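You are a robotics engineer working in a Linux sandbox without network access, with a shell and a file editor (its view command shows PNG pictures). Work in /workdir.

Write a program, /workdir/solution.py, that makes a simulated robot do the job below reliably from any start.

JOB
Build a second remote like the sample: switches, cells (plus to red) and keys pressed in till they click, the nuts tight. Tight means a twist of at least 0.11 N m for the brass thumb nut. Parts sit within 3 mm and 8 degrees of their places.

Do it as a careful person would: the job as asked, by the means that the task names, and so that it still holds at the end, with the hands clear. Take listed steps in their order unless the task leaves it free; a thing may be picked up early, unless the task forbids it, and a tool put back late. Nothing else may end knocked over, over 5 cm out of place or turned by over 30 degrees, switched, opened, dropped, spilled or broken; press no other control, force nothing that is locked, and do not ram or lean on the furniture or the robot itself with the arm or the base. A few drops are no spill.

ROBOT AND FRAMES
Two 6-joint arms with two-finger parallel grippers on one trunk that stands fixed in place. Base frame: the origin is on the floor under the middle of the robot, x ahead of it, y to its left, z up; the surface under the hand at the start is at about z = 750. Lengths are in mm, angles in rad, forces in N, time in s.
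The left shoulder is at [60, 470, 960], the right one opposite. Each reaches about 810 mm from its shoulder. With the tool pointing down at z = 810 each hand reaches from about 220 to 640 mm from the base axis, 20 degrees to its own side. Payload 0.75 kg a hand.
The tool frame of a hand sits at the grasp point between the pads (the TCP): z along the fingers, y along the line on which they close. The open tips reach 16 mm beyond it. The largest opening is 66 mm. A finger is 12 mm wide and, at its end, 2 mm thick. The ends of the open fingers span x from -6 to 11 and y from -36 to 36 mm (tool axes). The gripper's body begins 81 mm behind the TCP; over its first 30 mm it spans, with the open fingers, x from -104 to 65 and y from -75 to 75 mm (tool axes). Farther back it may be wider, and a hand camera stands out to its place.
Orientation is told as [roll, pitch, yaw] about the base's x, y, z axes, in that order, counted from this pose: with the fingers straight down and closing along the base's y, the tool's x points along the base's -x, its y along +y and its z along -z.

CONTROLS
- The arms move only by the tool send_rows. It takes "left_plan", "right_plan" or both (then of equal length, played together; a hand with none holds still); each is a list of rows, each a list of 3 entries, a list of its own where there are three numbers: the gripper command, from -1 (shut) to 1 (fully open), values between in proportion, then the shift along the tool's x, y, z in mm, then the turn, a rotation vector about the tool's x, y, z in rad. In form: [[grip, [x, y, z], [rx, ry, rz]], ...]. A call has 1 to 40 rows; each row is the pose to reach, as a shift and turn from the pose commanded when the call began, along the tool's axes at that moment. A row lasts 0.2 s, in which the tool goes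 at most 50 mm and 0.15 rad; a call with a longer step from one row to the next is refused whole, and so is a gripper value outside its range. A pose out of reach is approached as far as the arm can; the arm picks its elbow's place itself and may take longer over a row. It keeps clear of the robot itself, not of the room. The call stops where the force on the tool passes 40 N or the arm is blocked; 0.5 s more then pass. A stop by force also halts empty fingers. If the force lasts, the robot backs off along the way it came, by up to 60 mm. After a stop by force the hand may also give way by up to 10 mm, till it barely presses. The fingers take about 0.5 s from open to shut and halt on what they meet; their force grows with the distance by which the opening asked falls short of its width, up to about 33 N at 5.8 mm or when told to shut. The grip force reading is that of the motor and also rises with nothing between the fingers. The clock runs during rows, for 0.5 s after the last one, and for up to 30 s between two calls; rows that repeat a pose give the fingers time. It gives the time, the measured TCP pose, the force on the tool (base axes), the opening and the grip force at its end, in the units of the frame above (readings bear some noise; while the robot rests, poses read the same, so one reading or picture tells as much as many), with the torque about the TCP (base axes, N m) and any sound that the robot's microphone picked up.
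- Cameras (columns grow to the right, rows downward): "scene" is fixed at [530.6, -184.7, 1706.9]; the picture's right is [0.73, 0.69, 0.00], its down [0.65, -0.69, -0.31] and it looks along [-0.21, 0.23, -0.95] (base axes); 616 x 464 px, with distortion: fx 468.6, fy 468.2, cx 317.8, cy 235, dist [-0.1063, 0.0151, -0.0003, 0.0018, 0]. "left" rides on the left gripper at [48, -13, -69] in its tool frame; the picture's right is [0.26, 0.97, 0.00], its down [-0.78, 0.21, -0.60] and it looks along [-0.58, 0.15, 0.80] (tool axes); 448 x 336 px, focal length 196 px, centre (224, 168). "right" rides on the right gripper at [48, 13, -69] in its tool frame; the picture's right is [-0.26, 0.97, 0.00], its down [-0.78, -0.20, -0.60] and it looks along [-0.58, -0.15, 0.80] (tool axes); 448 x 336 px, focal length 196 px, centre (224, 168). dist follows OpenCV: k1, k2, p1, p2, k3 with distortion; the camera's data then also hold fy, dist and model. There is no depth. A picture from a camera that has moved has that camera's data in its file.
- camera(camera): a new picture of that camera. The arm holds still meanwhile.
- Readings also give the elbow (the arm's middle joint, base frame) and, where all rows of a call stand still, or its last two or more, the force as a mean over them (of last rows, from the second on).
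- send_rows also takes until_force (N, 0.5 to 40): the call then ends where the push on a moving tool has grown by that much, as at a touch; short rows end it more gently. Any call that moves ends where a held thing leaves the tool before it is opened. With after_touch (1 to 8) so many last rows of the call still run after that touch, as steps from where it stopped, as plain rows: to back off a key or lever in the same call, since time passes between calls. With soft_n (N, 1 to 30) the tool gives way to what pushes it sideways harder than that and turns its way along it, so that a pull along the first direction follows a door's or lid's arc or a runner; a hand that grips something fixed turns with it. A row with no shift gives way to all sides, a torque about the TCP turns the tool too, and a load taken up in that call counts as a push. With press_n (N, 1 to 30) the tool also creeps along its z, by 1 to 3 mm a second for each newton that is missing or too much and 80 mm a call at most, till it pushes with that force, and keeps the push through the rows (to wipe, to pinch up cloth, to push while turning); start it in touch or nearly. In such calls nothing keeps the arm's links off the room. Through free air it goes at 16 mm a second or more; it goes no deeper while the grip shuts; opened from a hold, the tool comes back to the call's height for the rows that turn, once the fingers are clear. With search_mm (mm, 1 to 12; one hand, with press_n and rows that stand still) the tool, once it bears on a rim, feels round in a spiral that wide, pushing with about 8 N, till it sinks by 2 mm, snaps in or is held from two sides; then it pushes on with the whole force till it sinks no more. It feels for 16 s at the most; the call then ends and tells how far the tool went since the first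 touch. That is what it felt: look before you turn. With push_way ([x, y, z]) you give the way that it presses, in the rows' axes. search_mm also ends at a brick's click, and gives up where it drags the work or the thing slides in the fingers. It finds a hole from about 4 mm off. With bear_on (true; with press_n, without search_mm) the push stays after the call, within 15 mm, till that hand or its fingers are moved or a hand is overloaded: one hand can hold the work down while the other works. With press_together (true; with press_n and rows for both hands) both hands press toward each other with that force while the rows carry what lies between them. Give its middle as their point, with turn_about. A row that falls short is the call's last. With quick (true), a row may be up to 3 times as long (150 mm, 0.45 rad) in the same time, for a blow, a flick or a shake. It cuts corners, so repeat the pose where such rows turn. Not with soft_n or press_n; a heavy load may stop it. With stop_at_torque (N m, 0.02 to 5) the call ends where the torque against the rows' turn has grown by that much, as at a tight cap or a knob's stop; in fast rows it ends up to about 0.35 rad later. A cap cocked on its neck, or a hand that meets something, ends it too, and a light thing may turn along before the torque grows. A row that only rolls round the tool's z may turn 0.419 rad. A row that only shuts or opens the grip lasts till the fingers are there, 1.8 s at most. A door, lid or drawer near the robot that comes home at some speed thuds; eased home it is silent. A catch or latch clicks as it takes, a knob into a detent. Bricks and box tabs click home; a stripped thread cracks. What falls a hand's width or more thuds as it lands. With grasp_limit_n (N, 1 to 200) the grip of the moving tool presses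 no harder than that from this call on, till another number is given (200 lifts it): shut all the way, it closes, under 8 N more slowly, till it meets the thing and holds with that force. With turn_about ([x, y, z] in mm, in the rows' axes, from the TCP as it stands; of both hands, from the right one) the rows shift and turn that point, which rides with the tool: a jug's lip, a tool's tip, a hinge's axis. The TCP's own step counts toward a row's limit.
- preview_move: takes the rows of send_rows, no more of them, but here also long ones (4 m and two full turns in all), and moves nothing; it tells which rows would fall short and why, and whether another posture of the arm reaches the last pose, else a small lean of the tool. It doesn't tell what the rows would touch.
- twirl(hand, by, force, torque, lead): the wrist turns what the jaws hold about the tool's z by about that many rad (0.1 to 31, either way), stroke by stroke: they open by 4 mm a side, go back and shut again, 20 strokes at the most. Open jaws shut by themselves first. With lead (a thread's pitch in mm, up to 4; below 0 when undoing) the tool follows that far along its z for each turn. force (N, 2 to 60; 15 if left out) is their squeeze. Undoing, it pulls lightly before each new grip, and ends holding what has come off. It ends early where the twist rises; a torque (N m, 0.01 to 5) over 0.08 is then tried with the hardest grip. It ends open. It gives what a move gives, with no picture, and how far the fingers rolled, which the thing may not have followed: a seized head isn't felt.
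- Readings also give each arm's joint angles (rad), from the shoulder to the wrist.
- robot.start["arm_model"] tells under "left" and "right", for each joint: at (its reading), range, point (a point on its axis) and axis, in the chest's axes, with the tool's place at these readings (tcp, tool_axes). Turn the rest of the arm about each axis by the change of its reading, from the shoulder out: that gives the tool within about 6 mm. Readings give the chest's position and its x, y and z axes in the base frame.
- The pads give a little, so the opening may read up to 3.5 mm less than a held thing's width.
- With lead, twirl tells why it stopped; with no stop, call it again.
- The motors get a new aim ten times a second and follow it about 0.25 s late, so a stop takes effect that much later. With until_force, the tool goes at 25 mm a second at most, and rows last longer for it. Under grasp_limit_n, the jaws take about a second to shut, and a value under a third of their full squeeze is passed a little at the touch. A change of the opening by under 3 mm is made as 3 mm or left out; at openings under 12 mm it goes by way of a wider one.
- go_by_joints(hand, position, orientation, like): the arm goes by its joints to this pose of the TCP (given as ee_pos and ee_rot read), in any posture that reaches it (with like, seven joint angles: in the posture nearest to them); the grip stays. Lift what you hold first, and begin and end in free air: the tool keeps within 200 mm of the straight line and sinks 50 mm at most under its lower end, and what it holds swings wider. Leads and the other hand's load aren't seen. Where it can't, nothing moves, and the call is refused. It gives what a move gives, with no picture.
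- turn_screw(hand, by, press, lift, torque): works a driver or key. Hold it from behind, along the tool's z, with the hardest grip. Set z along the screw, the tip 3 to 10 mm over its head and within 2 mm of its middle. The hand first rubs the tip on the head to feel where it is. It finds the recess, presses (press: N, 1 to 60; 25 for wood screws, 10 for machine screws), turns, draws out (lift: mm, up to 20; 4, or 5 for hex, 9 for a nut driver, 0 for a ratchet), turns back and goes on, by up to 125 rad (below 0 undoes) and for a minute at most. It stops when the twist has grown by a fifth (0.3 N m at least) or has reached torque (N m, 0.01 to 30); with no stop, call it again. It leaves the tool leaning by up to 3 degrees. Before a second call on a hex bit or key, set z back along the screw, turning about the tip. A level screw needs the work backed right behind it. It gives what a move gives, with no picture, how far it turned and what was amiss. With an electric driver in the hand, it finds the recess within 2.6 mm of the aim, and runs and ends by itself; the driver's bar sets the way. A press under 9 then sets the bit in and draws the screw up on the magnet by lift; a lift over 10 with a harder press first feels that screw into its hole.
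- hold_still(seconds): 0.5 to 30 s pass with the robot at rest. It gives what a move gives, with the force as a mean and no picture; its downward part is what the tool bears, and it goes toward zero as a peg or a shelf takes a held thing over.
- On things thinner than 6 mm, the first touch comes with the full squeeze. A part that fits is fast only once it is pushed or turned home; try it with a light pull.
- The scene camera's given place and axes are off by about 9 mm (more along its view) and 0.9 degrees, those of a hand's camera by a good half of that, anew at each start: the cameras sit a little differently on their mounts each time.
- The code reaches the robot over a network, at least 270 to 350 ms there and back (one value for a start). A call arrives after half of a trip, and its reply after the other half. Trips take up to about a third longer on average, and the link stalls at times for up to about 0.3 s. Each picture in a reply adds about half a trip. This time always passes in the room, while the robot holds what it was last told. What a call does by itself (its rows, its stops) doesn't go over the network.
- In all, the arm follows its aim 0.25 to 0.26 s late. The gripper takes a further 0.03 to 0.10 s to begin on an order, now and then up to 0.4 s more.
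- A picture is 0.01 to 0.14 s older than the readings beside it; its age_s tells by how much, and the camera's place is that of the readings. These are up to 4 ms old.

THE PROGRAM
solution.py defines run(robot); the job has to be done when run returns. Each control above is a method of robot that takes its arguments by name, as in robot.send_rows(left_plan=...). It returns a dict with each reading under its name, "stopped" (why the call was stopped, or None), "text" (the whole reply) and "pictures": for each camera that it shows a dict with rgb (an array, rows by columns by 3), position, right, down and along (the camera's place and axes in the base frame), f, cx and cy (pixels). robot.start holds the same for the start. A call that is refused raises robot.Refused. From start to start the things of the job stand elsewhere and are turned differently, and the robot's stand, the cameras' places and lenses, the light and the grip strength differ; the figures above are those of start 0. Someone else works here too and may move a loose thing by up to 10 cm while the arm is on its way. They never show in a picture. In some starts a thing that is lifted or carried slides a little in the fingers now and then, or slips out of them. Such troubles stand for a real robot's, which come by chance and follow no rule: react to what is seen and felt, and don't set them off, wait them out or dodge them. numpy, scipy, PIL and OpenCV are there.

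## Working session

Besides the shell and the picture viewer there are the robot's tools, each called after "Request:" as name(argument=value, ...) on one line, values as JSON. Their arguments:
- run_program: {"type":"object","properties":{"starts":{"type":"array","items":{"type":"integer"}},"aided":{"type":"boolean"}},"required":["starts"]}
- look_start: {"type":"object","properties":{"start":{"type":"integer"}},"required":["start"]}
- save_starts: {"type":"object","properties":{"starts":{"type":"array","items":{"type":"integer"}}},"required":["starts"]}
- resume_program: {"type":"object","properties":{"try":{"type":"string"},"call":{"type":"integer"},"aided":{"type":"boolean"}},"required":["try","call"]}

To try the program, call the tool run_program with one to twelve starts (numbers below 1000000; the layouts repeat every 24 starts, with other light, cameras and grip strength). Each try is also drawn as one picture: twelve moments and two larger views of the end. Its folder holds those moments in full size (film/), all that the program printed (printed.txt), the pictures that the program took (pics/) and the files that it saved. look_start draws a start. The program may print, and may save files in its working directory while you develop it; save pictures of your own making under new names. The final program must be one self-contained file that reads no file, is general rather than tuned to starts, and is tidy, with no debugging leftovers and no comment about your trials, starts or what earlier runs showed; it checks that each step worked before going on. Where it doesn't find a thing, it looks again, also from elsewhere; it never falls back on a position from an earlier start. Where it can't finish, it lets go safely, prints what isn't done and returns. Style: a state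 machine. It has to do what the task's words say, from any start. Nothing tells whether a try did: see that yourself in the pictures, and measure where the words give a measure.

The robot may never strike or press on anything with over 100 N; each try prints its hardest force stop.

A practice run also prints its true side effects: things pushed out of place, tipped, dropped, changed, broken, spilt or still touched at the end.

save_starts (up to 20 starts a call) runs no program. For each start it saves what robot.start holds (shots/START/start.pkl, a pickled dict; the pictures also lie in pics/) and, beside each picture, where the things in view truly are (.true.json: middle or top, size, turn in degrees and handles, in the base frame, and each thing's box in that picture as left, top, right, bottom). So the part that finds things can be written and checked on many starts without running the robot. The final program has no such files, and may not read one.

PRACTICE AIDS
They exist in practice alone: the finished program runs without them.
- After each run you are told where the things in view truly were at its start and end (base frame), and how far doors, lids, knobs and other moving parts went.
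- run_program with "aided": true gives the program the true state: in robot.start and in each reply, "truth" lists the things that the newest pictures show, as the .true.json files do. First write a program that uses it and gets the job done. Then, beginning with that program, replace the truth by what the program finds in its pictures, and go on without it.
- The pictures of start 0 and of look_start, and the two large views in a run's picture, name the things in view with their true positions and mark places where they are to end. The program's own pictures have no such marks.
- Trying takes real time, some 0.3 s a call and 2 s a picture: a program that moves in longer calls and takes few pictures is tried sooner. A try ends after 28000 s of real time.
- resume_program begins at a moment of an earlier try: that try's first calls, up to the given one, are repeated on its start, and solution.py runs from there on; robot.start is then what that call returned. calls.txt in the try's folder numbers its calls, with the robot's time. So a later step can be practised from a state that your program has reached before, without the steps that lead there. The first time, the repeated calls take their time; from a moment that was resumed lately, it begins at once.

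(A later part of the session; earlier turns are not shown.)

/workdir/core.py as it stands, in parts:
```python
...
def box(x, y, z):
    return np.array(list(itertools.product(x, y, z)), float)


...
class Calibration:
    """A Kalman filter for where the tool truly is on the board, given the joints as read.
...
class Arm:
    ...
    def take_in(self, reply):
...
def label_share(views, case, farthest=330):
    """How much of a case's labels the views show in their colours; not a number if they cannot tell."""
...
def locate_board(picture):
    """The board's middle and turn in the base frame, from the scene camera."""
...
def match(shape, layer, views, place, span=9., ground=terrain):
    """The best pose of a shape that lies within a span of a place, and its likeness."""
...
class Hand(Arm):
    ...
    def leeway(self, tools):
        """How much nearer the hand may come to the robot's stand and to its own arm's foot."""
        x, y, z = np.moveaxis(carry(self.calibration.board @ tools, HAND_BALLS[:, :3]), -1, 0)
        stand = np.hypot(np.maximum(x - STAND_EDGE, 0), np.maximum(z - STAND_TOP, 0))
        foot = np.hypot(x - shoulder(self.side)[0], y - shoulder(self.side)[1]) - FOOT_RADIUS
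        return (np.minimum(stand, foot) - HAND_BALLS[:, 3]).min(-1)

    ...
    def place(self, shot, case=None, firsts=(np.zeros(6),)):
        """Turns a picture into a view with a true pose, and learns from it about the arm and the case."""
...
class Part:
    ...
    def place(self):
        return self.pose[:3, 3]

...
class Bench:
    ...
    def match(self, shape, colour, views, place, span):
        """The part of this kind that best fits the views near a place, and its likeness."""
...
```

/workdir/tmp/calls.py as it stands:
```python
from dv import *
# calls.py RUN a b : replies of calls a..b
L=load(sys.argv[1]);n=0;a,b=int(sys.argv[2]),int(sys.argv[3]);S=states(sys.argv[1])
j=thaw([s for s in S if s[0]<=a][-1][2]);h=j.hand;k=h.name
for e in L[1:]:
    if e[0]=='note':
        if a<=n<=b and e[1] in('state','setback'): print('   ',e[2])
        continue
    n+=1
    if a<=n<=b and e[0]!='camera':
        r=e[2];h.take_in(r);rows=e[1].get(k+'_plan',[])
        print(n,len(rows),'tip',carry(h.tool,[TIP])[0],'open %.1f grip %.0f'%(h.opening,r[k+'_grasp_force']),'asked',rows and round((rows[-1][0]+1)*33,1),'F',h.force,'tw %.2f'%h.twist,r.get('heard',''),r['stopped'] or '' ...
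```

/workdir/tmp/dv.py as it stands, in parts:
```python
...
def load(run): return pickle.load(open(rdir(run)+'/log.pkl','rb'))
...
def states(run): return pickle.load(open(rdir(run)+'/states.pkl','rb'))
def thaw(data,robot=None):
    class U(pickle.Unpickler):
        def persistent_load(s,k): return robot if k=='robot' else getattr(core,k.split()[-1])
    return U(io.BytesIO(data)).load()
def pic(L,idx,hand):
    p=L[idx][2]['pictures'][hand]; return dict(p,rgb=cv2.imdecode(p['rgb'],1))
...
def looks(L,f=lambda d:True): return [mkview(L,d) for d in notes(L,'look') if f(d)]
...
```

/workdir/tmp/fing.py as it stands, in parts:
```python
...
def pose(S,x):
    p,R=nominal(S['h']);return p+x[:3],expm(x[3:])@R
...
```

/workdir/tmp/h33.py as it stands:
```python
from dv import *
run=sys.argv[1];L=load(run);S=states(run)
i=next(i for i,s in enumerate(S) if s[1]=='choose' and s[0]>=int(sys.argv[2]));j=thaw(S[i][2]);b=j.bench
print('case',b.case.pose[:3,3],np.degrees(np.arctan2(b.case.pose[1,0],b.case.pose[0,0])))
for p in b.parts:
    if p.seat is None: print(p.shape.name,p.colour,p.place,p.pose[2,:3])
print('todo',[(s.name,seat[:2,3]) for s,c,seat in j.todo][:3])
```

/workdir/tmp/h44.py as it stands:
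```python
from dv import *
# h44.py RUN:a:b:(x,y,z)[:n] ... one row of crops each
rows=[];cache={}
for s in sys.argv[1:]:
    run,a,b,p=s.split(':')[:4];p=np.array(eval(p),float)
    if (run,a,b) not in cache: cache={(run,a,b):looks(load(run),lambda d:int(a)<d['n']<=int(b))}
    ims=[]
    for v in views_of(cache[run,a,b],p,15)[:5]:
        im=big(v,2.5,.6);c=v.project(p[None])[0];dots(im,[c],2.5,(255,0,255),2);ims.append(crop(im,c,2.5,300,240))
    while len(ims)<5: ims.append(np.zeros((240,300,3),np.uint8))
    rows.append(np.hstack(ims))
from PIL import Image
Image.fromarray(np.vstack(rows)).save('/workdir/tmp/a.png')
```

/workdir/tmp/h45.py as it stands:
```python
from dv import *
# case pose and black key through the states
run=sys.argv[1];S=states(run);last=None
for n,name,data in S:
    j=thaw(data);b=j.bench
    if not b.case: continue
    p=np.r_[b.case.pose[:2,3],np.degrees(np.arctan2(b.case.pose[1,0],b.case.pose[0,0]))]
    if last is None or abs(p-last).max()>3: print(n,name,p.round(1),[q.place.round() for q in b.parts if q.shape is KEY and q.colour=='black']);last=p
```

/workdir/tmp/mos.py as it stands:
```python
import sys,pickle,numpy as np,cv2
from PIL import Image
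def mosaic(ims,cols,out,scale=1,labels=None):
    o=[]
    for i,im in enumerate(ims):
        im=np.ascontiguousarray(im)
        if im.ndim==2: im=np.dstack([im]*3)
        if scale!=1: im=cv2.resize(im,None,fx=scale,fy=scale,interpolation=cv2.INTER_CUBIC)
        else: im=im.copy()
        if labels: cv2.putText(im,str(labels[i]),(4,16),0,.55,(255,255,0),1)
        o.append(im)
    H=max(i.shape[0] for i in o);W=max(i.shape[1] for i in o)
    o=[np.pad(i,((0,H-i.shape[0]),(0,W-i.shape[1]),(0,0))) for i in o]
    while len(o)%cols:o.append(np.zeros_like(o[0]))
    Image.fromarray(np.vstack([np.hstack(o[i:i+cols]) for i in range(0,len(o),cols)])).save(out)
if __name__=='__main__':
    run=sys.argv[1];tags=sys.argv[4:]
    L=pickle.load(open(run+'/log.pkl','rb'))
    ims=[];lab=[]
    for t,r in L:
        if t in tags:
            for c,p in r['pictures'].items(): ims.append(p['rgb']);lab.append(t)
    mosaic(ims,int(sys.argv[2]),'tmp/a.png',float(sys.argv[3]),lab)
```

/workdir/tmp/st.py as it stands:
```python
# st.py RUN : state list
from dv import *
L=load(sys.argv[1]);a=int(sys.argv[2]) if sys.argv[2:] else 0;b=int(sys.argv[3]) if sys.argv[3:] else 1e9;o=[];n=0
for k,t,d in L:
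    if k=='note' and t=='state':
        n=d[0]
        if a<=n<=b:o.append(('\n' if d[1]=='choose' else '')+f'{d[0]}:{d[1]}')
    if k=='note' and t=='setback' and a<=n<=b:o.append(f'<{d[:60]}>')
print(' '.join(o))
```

View /workdir/tmp/a.png

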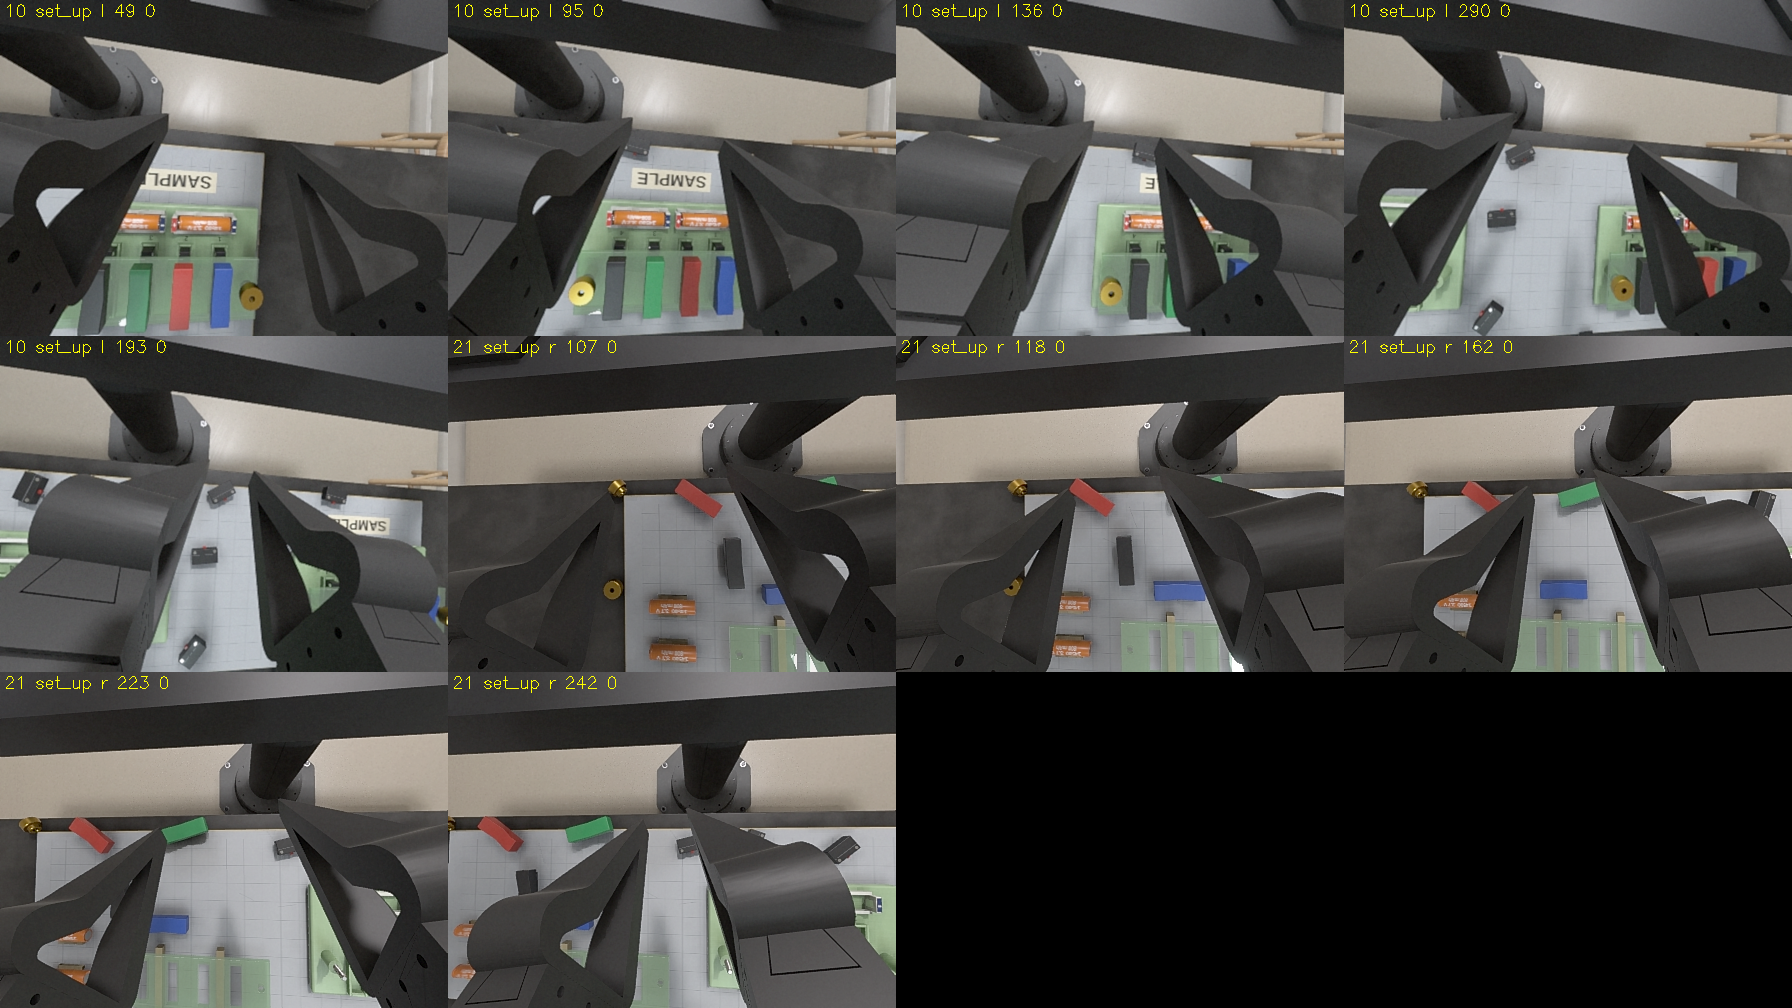

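```bash
cd /workdir/tmp; cat > h47.py <<'E'
from dv import *
run=sys.argv[1];L=load(run);S=states(run);j=thaw(S[1][2]);h=j.hands[int(sys.argv[2])]
b=locate_board(L[0][2]['pictures']['scene'])
shots=[]
for i,e in enumerate(L[1:],1):
    if e[0]=='note':
        if e[1]=='state' and e[2][1]=='survey':break
        continue
    if e[0]=='camera':
        if e[1]['camera']==h.name: shots.append((pic(L,i,h.name),h.joints,[66,50,36,66,24][len(shots)]))
    else: h.take_in(e[2])
h.calibration=Calibration(h.side,b,[15,25,3,.025])
pc=core.place_camera
def spy(view,mount,tool,doubt,case,first,push=0.):
    r=pc(view,mount,tool,doubt,case,first,push);print(first[:2],r[0][:6],int(r[2][0]));return r
core.place_camera=spy
firsts = np.pad(box(np.arange(-50, 51, 20), np.arange(-30, 31, 20), [0]), ((0, 0), (0, 3)))
h.place(shots[0],None,firsts)
E
python3 h47.py 025_start139 1
```

```text
[-50. -30.] [ 2.63 11.98 -0.38  0.01 -0.01 -0.  ] 40
[-50. -10.] [-36.6   12.97   1.83   0.01   0.03  -0.02] 63
[-50.  10.] [-36.64  12.82   1.96   0.01   0.03  -0.02] 63
[-50.  30.] [-36.6   12.96   1.83   0.01   0.03  -0.02] 63
[-30. -30.] [ 3.37 11.95 -0.48  0.01 -0.01 -0.  ] 45
[-30. -10.] [ 3.37 11.95 -0.48  0.01 -0.01 -0.  ] 45
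[-30.  10.] [-36.59  12.97   1.83   0.01   0.03  -0.02] 63
[-30.  30.] [ 2.64 11.98 -0.39  0.01 -0.01 -0.  ] 40
[-10. -30.] [ 3.38 11.95 -0.49  0.01 -0.01 -0.  ] 45
[-10. -10.] [ 3.37 11.95 -0.48  0.01 -0.01 -0.  ] 45
[-10.  10.] [ 3.38 11.95 -0.48  0.01 -0.01 -0.  ] 45
[-10.  30.] [ 3.38 11.95 -0.48  0.01 -0.01 -0.  ] 45
[ 10. -30.] [ 2.62 11.98 -0.38  0.01 -0.01 -0.  ] 40
[ 10. -10.] [ 2.64 11.98 -0.39  0.01 -0.01 -0.  ] 40
[10. 10.] [ 3.39 11.95 -0.49  0.01 -0.01 -0.  ] 45
[10. 30.] [ 2.63 11.97 -0.38  0.01 -0.01 -0.  ] 40
[ 30. -30.] [ 2.63 11.98 -0.38  0.01 -0.01 -0.  ] 40
[ 30. -10.] [ 1.83 11.99 -0.28  0.01 -0.01 -0.  ] 40
[30. 10.] [ 2.65 11.98 -0.39  0.01 -0.01 -0.  ] 40
[30. 30.] [ 2.65 11.97 -0.39  0.01 -0.01 -0.  ] 40
[ 50. -30.] [ 3.29 11.95 -0.47  0.01 -0.01 -0.  ] 44
[ 50. -10.] [55.03  5.58 -0.97  0.06 -0.02 -0.02] 107
[50. 10.] [41.44 10.47 -2.19  0.02 -0.08  0.02] 37
[50. 30.] [41.37 10.4  -2.19  0.02 -0.08  0.02] 36
```

```bash
cd /workdir; python3 tmp/st.py 025_start140 80 1220 | cut -c1-420; cd tmp; python3 h45.py 025_start140; python3 h33.py 025_start140 84; cat > h48.py <<'E'
from dv import *
run=sys.argv[1];L=load(run);S=states(run)
i=next(i for i,s in enumerate(S) if s[1]=='survey' and s[0]>=int(sys.argv[2]));j=thaw(S[i][2]);V=looks(L,lambda d:S[i][0]<d['n']<=S[i+1][0] and d['tag']=='survey');b=j.bench
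for c in(b.case,b.sample): print(c.pose[:2,3],c.lost,label_share(V,c.pose),[(v.d['n'],round(float(label_share([v],c.pose)),2)) for v in V])
E
python3 h48.py 025_start130 612;  python3 calls.py 025_start130 592 612 | cut -c1-200
```

```text
84:choose 84:inspect 88:take 96:put_down 103:inspect 107:take 114:put_down 121:inspect 125:take 132:bring 134:aim 137:insert 139:press 140:release 143:confirm 143:record 
143:choose 143:inspect 147:take 153:put_down 160:inspect 164:take 172:bring 174:aim 179:insert 181:press 181:release 184:confirm 184:record 
184:choose 184:inspect 188:take 194:put_down 201:inspect 205:take 214:bring 216:aim 218:insert 220:press 222:release 225:confirm 225:record 
225:choose 225:inspect 231:take 238:put_down 245:inspect 249:take 255:put_down 262:inspect 266:take 273:bring 275:aim 280:insert 282:press 283:release 286:confirm 286:record 
286:choose 286:inspect 294:take 301:put_down 308:inspect 312:take 320:put_down 327:inspect 331:take 338:bring 340:aim 343:insert 346:aim 352:insert 354:press 355:release 358:confirm 358:record 
358:choose 358:inspect 362:take 368:put_down 375:inspect 379:take 387:put_down 394:inspect 398:take 405:bring 407:aim 411:insert 413:press 414:release 417:confirm 417:record 
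417:choose 417:inspect 425:take 432:put_down 439:inspect 443:take 450:put_down 457:inspect 461:take 473:bring 475:aim 481:insert 483:press 486:release 489:confirm 489:record 
489:choose 489:inspect 
497:choose 497:inspect 505:take <take: the switch is no longer under the fingers> 507:recover 509:survey 
524:choose 524:inspect <inspect: the black switch is not where it was> 532:recover 534:survey 
548:choose 548:inspect 
556:choose 558:inspect 
566:choose 567:inspect 
575:choose 576:inspect 
584:choose 584:make_room 
596:choose 596:inspect <inspect: the black switch is not where it was> 604:recover 606:survey 
620:choose 620:inspect <inspect: the black switch is not where it was> 628:recover 630:survey 
641:choose 642:inspect <inspect: the black switch is not where it was> 650:recover 652:survey 
668:choose 668:inspect <inspect: the black switch is not where it was> 677:recover 679:survey 
695:choose 695:inspect 
703:choose 703:inspect 
712:choose 712:inspect 
720:choose 720:inspect 
728:choose 728:inspect 
736:choose 736:inspect 
745:choose 745:inspect 
754:choose 754:inspect 
763:choose <choose: no switch is in sight> 763:recover 765:survey 
832:choose 832:inspect 
841:choose 841:inspect 
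850:choose 852:inspect 
860:choose 860:inspect 
869:choose 870:inspect 
879:choose 880:inspect 
889:choose 889:inspect 
898:choose 898:inspect 
907:choose 907:inspect 
915:choose <choose: no switch is in sight> 915:recover 917:survey 
985:choose 985:inspect 
993:choose 994:inspect 
1003:choose 1004:inspect 
1012:choose 1012:inspect 
1021:choose 1021:inspect 
1030:choose 1031:inspect 
1040:choose 1040:inspect 
1048:choose 1048:inspect 
1057:choose 1057:inspect 
1066:choose 1066:inspect 
1074:choose 1074:inspect 1083:take <take: the switch is no longer under the fingers> 1085:recover 1087:survey 
1102:choose 1102:inspect 
1110:choose 1110:inspect 
1119:choose 1119:inspect 
1127:choose 1127:inspect 
1135:choose 1135:inspect 
1145:choose 1145:inspect 1153:take <take: the switch is no longer under the fingers> 1155:recover 1157:survey 
1173:choose 1173:inspect 1181:take <take: the switch is no longer under the fingers> 1184:recover 1186:survey 
1202:choose 1202:inspect 1211:take <take: the switch is no longer under the fingers> 1213:recover
84 choose [ 9.3  0.1 -0. ] [array([-88., -63.,   8.])]
596 choose [-16.7  30.8  -1.6] [array([-88., -63.,   8.])]
case [9.26 0.09 0.  ] -0.01328025644510852
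key blue [ 127.25 -353.77   -0.99] [ 0.  1. -0.]
nut brass [ -98.34 -397.67    7.  ] [0. 0. 1.]
nut brass [ -22.28 -430.18    0.47] [0.22 0.97 0.  ]
key green [  -5.06 -289.04    8.49] [0. 0. 1.]
cell orange [  17.03 -363.92    6.97] [ 0. -0.  1.]
cell orange [  65.01 -364.66    6.99] [0. 0. 1.]
plate pale green [  60.23 -219.78   10.99] [0. 0. 1.]
key red [ -53.76 -232.37    8.48] [-0.  0.  1.]
switch black [-69.92   3.39   4.99] [-0.  1.  0.]
switch black [ 27.51 168.28   5.01] [0. 1. 0.]
switch black [88.26 32.85  5.01] [ 0. -1.  0.]
switch black [-110.89  272.71    2.51] [-0.5  -0.86  0.07]
switch black [125.03 -87.8   -3.98] [-0.  1.  0.]
switch black [121.5  188.32  -3.98] [-0.  1.  0.]
switch black [117.2   77.5    1.07] [ 0.24 -0.94 -0.23]
key black [-88.2  -62.81   8.47] [-0. -0.  1.]
switch black [-107.71  331.49   -4.  ] [ 0.  1. -0.]
switch black [119.72 -13.04   0.95] [-0.2  -0.03 -0.98]
switch black [-107.51 -352.21   -4.  ] [-0.  1. -0.]
switch black [-107.6  -317.32   -4.01] [-0.  1. -0.]
todo [('switch', array([32.75, 51.  ])), ('switch', array([-0.75, 51.  ])), ('switch', array([32.75, 17.  ]))]
[3.88 7.72] False 0.0 [(614, nan), (618, nan), (620, nan), (622, nan), (624, nan), (626, nan)]
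[ 11.09 321.83] False nan [(614, nan), (618, nan), (620, nan), (622, nan), (624, nan), (626, nan)]
    (592, 'take')
593 25 tip [ -91.69 -572.06  326.89] open 66.0 grip 0 asked 66.0 F [1.5 0.5 1. ] tw 0.01  
594 0 tip [ -91.89 -572.07  326.89] open 66.0 grip 0 asked [] F [ 1.1  0.3 -0.1] tw -0.00  
595 0 tip [ -91.89 -572.07  326.89] open 66.0 grip 0 asked [] F [ 0.2 -1.3 -0.5] tw -0.03  
597 0 tip [ -91.89 -572.07  326.89] open 66.0 grip 0 asked [] F [-0.3  0.7  0.2] tw -0.03  
598 0 tip [ -91.89 -572.17  326.79] open 66.0 grip 0 asked [] F [ 0.7 -0.5  0.5] tw -0.00  
599 0 tip [ -91.79 -572.17  326.79] open 66.0 grip 0 asked [] F [0.5 0.  0.8] tw 0.03  
600 0 tip [ -91.79 -572.17  326.79] open 66.0 grip 0 asked [] F [0.1 0.2 0.6] tw 0.00  
601 0 tip [ -91.79 -572.17  326.79] open 66.0 grip 0 asked [] F [-0.1  0.8  0.6] tw 0.01  
602 0 tip [ -91.79 -572.17  326.69] open 66.0 grip 0 asked [] F [0.7 1.5 1. ] tw -0.02  
603 0 tip [ -91.8  -572.14  326.67] open 66.0 grip 0 asked [] F [ 1.2 -0.1  0.7] tw -0.04  
604 0 tip [ -91.8  -572.14  326.67] open 66.0 grip 0 asked [] F [-0.1  0.3  0. ] tw -0.00  
605 0 tip [ -91.8  -572.14  326.67] open 66.0 grip 0 asked [] F [0.7 0.2 0.8] tw 0.02  
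606 0 tip [ -91.8  -572.24  326.67] open 66.0 grip 0 asked [] F [ 0.  -0.1  0.6] tw -0.00  
607 0 tip [ -91.7  -572.24  326.67] open 66.0 grip 0 asked [] F [-0.2  0.  -0.3] tw -0.01  
608 0 tip [ -91.7  -572.24  326.67] open 66.0 grip 0 asked [] F [0.1 0.4 0.7] tw -0.02  
609 0 tip [ -91.67 -572.24  326.67] open 66.0 grip 0 asked [] F [0.5 0.  0.2] tw -0.04  
610 0 tip [ -91.67 -572.24  326.67] open 66.0 grip 0 asked [] F [0.8 0.9 0.6] tw -0.00  
    take: the fingers do not get down round the part
    (610, 'recover')
611 0 tip [ -91.67 -572.24  326.67] open 66.0 grip 0 asked [] F [0.05 0.19 0.09] tw -0.04  
612 0 tip [ -91.67 -572.24  326.67] open 66.0 grip 0 asked [] F [ 0.4 -0.5 -1.4] tw 0.01  
    (612, 'survey')
```

```bash
cd /workdir/tmp; python3 - <<'E'
s=open('calls.py').read()
s=s.replace("r=e[2];h.take_in(r);","r=e[2];k=next((x[:-5] for x in e[1] if x.endswith('_plan')),k);h=j.hands[k=='right'];h.take_in(r);").replace("print(n,len(rows)","print(n,k[0],len(rows)")
open('calls.py','w').write(s)
E
python3 calls.py 025_start130 592 612 | cut -c1-200; python3 h44.py "025_start140:21:84:(120,-13,0)" "025_start140:489:507:(120,-13,0)" "025_start140:524:532:(120,-13,0)" "025_start140:21:84:(117,77,1)" "025_start140:21:84:(-107,331,-4)" "025_start135:489:498:(100,0,4)"; python3 h33.py 025_start135 479
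```

```text
    (592, 'take')
593 r 25 tip [ -91.69 -572.06  326.89] open 66.0 grip 0 asked 66.0 F [1.5 0.5 1. ] tw 0.01  
594 l 40 tip [ -81.18 -190.44   33.94] open 18.8 grip 0 asked 19.0 F [-4.8  7.7  0.2] tw -0.02  
595 l 4 tip [ -80.16 -192.65   29.67] open 18.8 grip 0 asked 19.0 F [ 0.8 -2.   1. ] tw -0.02  
597 l 6 tip [ -78.15 -194.65   28.09] open 18.8 grip 0 asked 19.0 F [-3.9  9.1  1.3] tw 0.01  
598 l 5 tip [ -78.68 -193.92   27.19] open 18.8 grip 0 asked 19.0 F [-4.3  8.2  1.4] tw 0.04  
599 l 5 tip [ -82.26 -187.21    3.85] open 18.8 grip 0 asked 19.0 F [ 1.9 -4.5 -0.5] tw -0.01  
600 l 4 tip [ -82.64 -186.46    0.85] open 18.5 grip 0 asked 19.0 F [ 3.1 -6.6  5.8] tw -0.01  
601 l 5 tip [ -83.01 -185.61    0.97] open 18.8 grip 0 asked 19.0 F [-4.   8.3  2.3] tw -0.02  
602 l 5 tip [ -82.78 -185.9     0.93] open 18.5 grip 0 asked 19.0 F [-1.   0.1  8.9] tw 0.01  
603 l 5 tip [ -82.73 -185.87    0.78] open 18.5 grip 0 asked 19.0 F [ 1.7 -4.8 13.6] tw 0.03  
604 l 6 tip [ -82.79 -185.89    0.77] open 18.5 grip 0 asked 19.0 F [ 2.5 -5.  17.7] tw 0.02  
605 l 4 tip [ -82.8  -185.92    0.75] open 18.5 grip 0 asked 19.0 F [ 1.3 -5.5 17.8] tw 0.03  
606 l 4 tip [ -82.8  -185.96    0.75] open 18.5 grip 0 asked 19.0 F [ 1.5 -4.4 18.3] tw 0.03  
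607 l 4 tip [ -82.8  -185.87    0.72] open 18.5 grip 0 asked 19.0 F [ 1.3 -4.3 19.4] tw 0.02  
608 l 4 tip [ -82.9  -185.86    0.75] open 18.5 grip 0 asked 19.0 F [-3.3  6.3 16.7] tw 0.03  
609 l 4 tip [ -82.79 -185.94    0.75] open 18.5 grip 0 asked 19.0 F [ 1.7 -5.5 20.7] tw 0.05  
610 l 4 tip [ -82.77 -185.92    0.72] open 18.5 grip 0 asked 19.0 F [ 2.1 -5.5 20.9] tw 0.05  
    take: the fingers do not get down round the part
    (610, 'recover')
611 l 1 tip [ -82.91 -185.79    0.82] open 18.5 grip 0 asked 19.0 F [-3.36  5.7  17.16] tw -0.07  
612 l 8 tip [ -87.05 -178.64    0.62] open 18.5 grip 0 asked 19.0 F [ 1.2 -2.  12.5] tw 0.00  
    (612, 'survey')
case [4.69 4.33 0.  ] 1.2750116804848843
key blue [ -79.2  -227.93    8.48] [-0. -0.  1.]
nut brass [ -84.52 -431.3    -1.99] [0. 0. 1.]
nut brass [ -83.77 -335.59    7.  ] [-0. -0.  1.]
key green [ -60.8  -387.67    8.48] [0. 0. 1.]
cell orange [  65.3  -364.99    6.99] [-0.  0.  1.]
cell orange [  16.52 -364.97    6.99] [ 0. -0.  1.]
plate pale green [  60.27 -219.81   11.05] [0. 0. 1.]
key red [131.85  79.84  -0.99] [-0.  1. -0.]
key black [-33.8   47.89   8.5 ] [ 0.  0. -1.]
switch black [-31.17 -19.23  18.78] [ 0.02 -0.65 -0.76]
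todo [('switch', array([ -0.75, -17.  ])), ('cell', array([-39. ,  34.9])), ('cell', array([-39. , -33.1]))]
```

View /workdir/tmp/a.png

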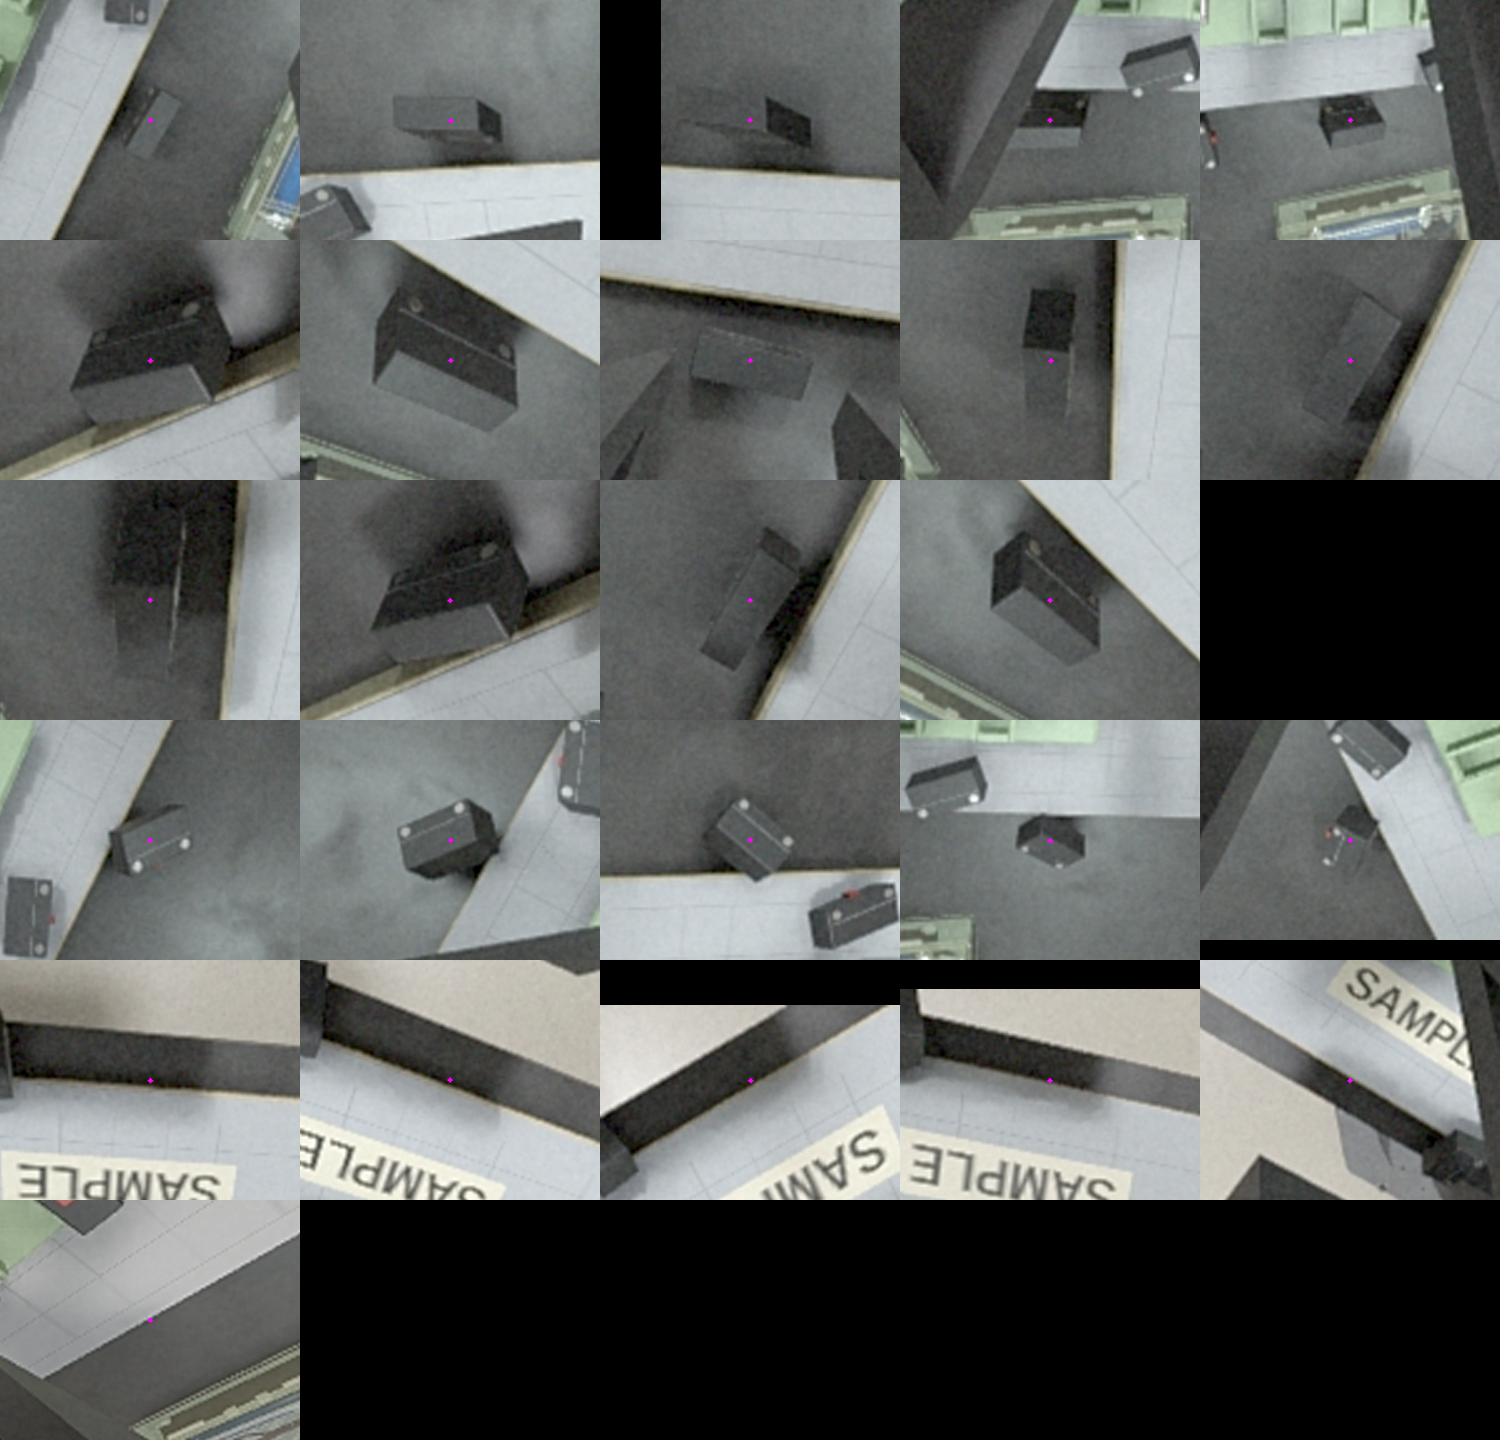

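```bash
cd /workdir/tmp; cat > h49.py <<'E'
from dv import *
L=load(sys.argv[1]);n=0;a,b=int(sys.argv[2]),int(sys.argv[3]);S=states(sys.argv[1])
j=thaw([s for s in S if s[0]<=a][-1][2])
for e in L[1:]:
    if e[0]=='note': continue
    n+=1
    if a<=n<=b and e[0]!='camera':
        r=e[2];k=next(x[:-5] for x in e[1] if x.endswith('_plan'));h=j.hands[k=='right'];h.take_in(r)
        print(n,r['t'],h.joints,'leeway %.1f'%h.leeway(h.tool),np.array(e[1][k+'_plan'][-1][1]),'|',r['text'].split('\n')[0][:200])
print(r['text'][:900])
E
python3 h49.py 025_start130 594 616
```

```text
594 1375.9 [ 1.09  1.1   0.62 -0.13  1.13 -2.79] leeway 100.1 [   5.67 -568.74  288.25] | t: 1375.9
595 1377.7 [ 1.09  1.11  0.61 -0.13  1.12 -2.79] leeway 98.7 [ 4.11 -0.59 -2.48] | t: 1377.7
597 1380.5 [ 1.08  1.23  0.37 -0.11  1.27 -2.81] leeway 104.7 [-2.83 -0.63 13.97] | t: 1380.5
598 1382.4 [ 1.08  1.22  0.39 -0.1   1.27 -2.81] leeway 104.2 [-1.83 -0.21  3.77] | t: 1382.4
599 1383.6 [ 1.08  1.23  0.45 -0.1   1.23 -2.81] leeway 95.8 [-1.57 -0.17  3.61] | t: 1383.6
600 1384.7 [ 1.08  1.23  0.46 -0.1   1.22 -2.81] leeway 94.6 [ 6.67  1.07 -6.67] | t: 1384.7
601 1386.0 [ 1.08  1.23  0.46 -0.1   1.23 -2.81] leeway 94.4 [ 8.17  1.2  -9.43] | t: 1386.0
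602 1387.2 [ 1.08  1.22  0.47 -0.11  1.22 -2.81] leeway 94.1 [ 8.86  1.64 -9.22] | t: 1387.2
603 1388.3 [ 1.08  1.21  0.51 -0.11  1.19 -2.81] leeway 93.5 [ 8.62  1.42 -9.24] | t: 1388.3
604 1389.6 [ 1.08  1.2   0.52 -0.11  1.18 -2.81] leeway 93.3 [ 6.95  1.63 -2.47] | t: 1389.6
605 1390.7 [ 1.08  1.19  0.53 -0.11  1.17 -2.81] leeway 92.9 [ 7.02  1.56 -2.43] | t: 1390.7
606 1391.8 [ 1.08  1.19  0.54 -0.11  1.17 -2.81] leeway 93.0 [ 7.08  1.48 -2.39] | t: 1391.8
607 1392.9 [ 1.08  1.18  0.55 -0.11  1.15 -2.81] leeway 92.5 [ 7.08  1.47 -2.38] | t: 1392.9
608 1394.0 [ 1.08  1.19  0.54 -0.11  1.17 -2.81] leeway 92.9 [ 7.21  1.47 -2.31] | t: 1394.0
609 1395.0 [ 1.08  1.19  0.54 -0.11  1.17 -2.81] leeway 92.9 [ 7.21  1.47 -2.34] | t: 1395.0
610 1396.1 [ 1.08  1.18  0.56 -0.11  1.15 -2.81] leeway 92.5 [ 7.07  1.48 -2.38] | t: 1396.1
611 1397.1 [ 1.08  1.18  0.56 -0.11  1.15 -2.8 ] leeway 92.4 [0. 0. 0.] | t: 1397.1
612 1399.6 [ 1.08  1.19  0.53 -0.11  1.22 -2.8 ] leeway 92.0 [  6.04  -0.58 -21.34] | t: 1399.6
613 1402.7 [ 0.92  0.7   1.43 -0.39  0.5  -2.54] leeway 132.8 [   2.8  -126.89  -68.8 ] | t: 1402.7
615 1412.2 [ 0.09 -0.03  1.53 -0.07  1.66 -0.1 ] leeway 170.0 [-100.94 -331.96 -369.12] | t: 1412.2
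616 1414.1 [ 0.05 -0.08  1.54 -0.05  1.71  0.04] leeway 152.0 [15.82  8.83 -8.24] | t: 1414.1
t: 1414.1
left_ee_pos: [387.2, 463.4, 1097.3]
left_ee_rot: [0.048, 0.03, 0.003]
left_ft_force: [-1.1, 0.4, -1.2]
left_ft_torque: [-0.03, -0.06, 0.01]
left_grip_width: 66.0
left_grasp_force: 0.1
left_joint angles: [0.049, -0.08, 0.0, 1.541, -0.047, 1.714, 0.044]
left_elbow: [94.9, 467.9, 1263.9]
right_ee_pos: [386.3, -470.1, 1102.3]
right_ee_rot: [0.003, 0.003, 0.0]
right_ft_force: [-0.6, 0.6, -0.9]
right_ft_torque: [-0.02, 0.03, 0.04]
right_grip_width: 66.0
right_grasp_force: 0.0
right_joint angles: [-0.002, -0.099, 0.0, 1.545, 0.003, 1.702, -0.002]
right_elbow: [89.1, -470.1, 1263.9]
left joints allow a turn about the tool's z of: [2.967, -2.967]
chest position: [0.0, -0.0, 959.9]
chest axes: [[1.0, 0.0, 0.0], [0.0, 1.0, 0.0], [0.0, 0.0, 1.0]]
```

```bash
cd /workdir/tmp; cat > h50.py <<'E'
from dv import *
import os,re
def odd(t): return [l for l in t.split('\n') if not re.match(r'(t:|left_|right_|chest|left joints|right joints|heard|\s*$)',l)]
if len(sys.argv)>2:
    L=load(sys.argv[1]);n=0;a,b=int(sys.argv[2]),int(sys.argv[3])
    for e in L[1:]:
        if e[0]=='note': continue
        n+=1
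        if a<=n<=b and e[0]!='camera': print(n,odd(e[2]['text']))
else:
  for run in sorted(os.path.basename(d) for d in glob.glob(f'/workdir/runs/{sys.argv[1]}*')):
    L=load(run);n=0;o=[]
    for e in L[1:]:
        if e[0]=='note':
            if e[1]=='state': st=e[2][1]
            continue
        n+=1
        if e[0]!='camera' and odd(e[2]['text']): o.append(f"{n}:{st}:{odd(e[2]['text'])[0][:40]}")
    print(run,o)
E
python3 h50.py 025_start130 594 612 | cut -c1-420; python3 h50.py 025 | cut -c1-900
```

```text
594 []
595 []
597 []
598 []
599 ['left hand out of reach, approached as far as the arm can: row 2 (row 2: joint 2 at its end (1 is at the shoulder); short by 8.0 mm and 0.017 rad)']
600 ['left hand out of reach, approached as far as the arm can: row 1 (row 1: joint 2 at its end (1 is at the shoulder); short by 5.0 mm and 0.017 rad)']
601 ['left hand out of reach, approached as far as the arm can: row 2 (row 2: joint 2 at its end (1 is at the shoulder); short by 8.0 mm and 0.0 rad)']
602 ['left hand out of reach, approached as far as the arm can: row 2 (row 2: joint 2 at its end (1 is at the shoulder); short by 7.0 mm and 0.0 rad)']
603 ['left hand out of reach, approached as far as the arm can: row 1 (row 1: joint 2 at its end (1 is at the shoulder); short by 5.0 mm and 0.017 rad)']
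604 ['left hand out of reach, approached as far as the arm can: row 2 (row 2: joint 2 at its end (1 is at the shoulder); short by 5.0 mm and 0.0 rad)']
605 ['left hand out of reach, approached as far as the arm can: row 1 (row 1: joint 2 at its end (1 is at the shoulder); short by 9.0 mm and 0.017 rad)']
606 ['left hand out of reach, approached as far as the arm can: row 1 (row 1: joint 2 at its end (1 is at the shoulder); short by 9.0 mm and 0.017 rad)']
607 ['left hand out of reach, approached as far as the arm can: row 1 (row 1: joint 2 at its end (1 is at the shoulder); short by 9.0 mm and 0.017 rad)']
608 ['left hand out of reach, approached as far as the arm can: row 1 (row 1: joint 2 at its end (1 is at the shoulder); short by 9.0 mm and 0.035 rad)']
609 ['left hand out of reach, approached as far as the arm can: row 1 (row 1: joint 2 at its end (1 is at the shoulder); short by 9.0 mm and 0.017 rad)']
610 ['left hand out of reach, approached as far as the arm can: row 1 (row 1: joint 2 at its end (1 is at the shoulder); short by 8.0 mm and 0.017 rad)']
611 []
612 []
025_start121 []
025_start130 ['599:take:left hand out of reach, approached as fa', '600:take:left hand out of reach, approached as fa', '601:take:left hand out of reach, approached as fa', '602:take:left hand out of reach, approached as fa', '603:take:left hand out of reach, approached as fa', '604:take:left hand out of reach, approached as fa', '605:take:left hand out of reach, approached as fa', '606:take:left hand out of reach, approached as fa', '607:take:left hand out of reach, approached as fa', '608:take:left hand out of reach, approached as fa', '609:take:left hand out of reach, approached as fa', '610:take:left hand out of reach, approached as fa']
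025_start134 ['647:bring:stopped in row 6 (left hand): the held t']
025_start135 ['595:put_down:stopped in row 28 (left hand): the held ']
025_start139 []
025_start140 []
025_start141 []
025_start142 []
```

```bash
cd /workdir/tmp; python3 h44.py "025_start135:248:261:(-34,48,15)" "025_start135:262:271:(-31,-19,19)" "025_start135:489:498:(-31,-19,19)" "025_start135:21:86:(126,-241,-1)" "025_start135:560:568:(-40,0,15)" "025_start135:514:522:(-40,0,15)"; for n in 261 288 514 538 560; do python3 h33.py 025_start135 $n | grep black; echo; done
```

```text
switch black [-87.77 237.22   5.01] [-0.  1.  0.]
switch black [102.88 234.03   5.  ] [ 0.  1. -0.]
switch black [-88.92 280.73   5.03] [-0. -1.  0.]
switch black [ -38.   -189.5     7.99] [0. 0. 1.]
key black [-33.8   47.89   8.5 ] [ 0.  0. -1.]
switch black [107.33  55.47  14.2 ] [-0.89 -0.2  -0.4 ]

switch black [-87.77 237.22   5.01] [-0.  1.  0.]
switch black [102.88 234.03   5.  ] [ 0.  1. -0.]
switch black [-88.92 280.73   5.03] [-0. -1.  0.]
switch black [ -38.   -189.5     7.99] [0. 0. 1.]
key black [-33.8   47.89   8.5 ] [ 0.  0. -1.]
switch black [-18.    -5.96  28.84] [-0.    0.9   0.43]

switch black [102.79  73.26  15.02] [0.8  0.19 0.57]
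key black [-55.15  69.04   8.5 ] [ 0.  0. -1.]

key black [-55.15  69.04   8.5 ] [ 0.  0. -1.]
switch black [-126.9  -55.2    5. ] [ 1. -0.  0.]

key black [-55.15  69.04   8.5 ] [ 0.  0. -1.]
switch black [-111.84   34.4     1.22] [ 0.04 -0.8   0.6 ]
switch black [-1.94 95.25 14.  ] [-1. -0. -0.]
```

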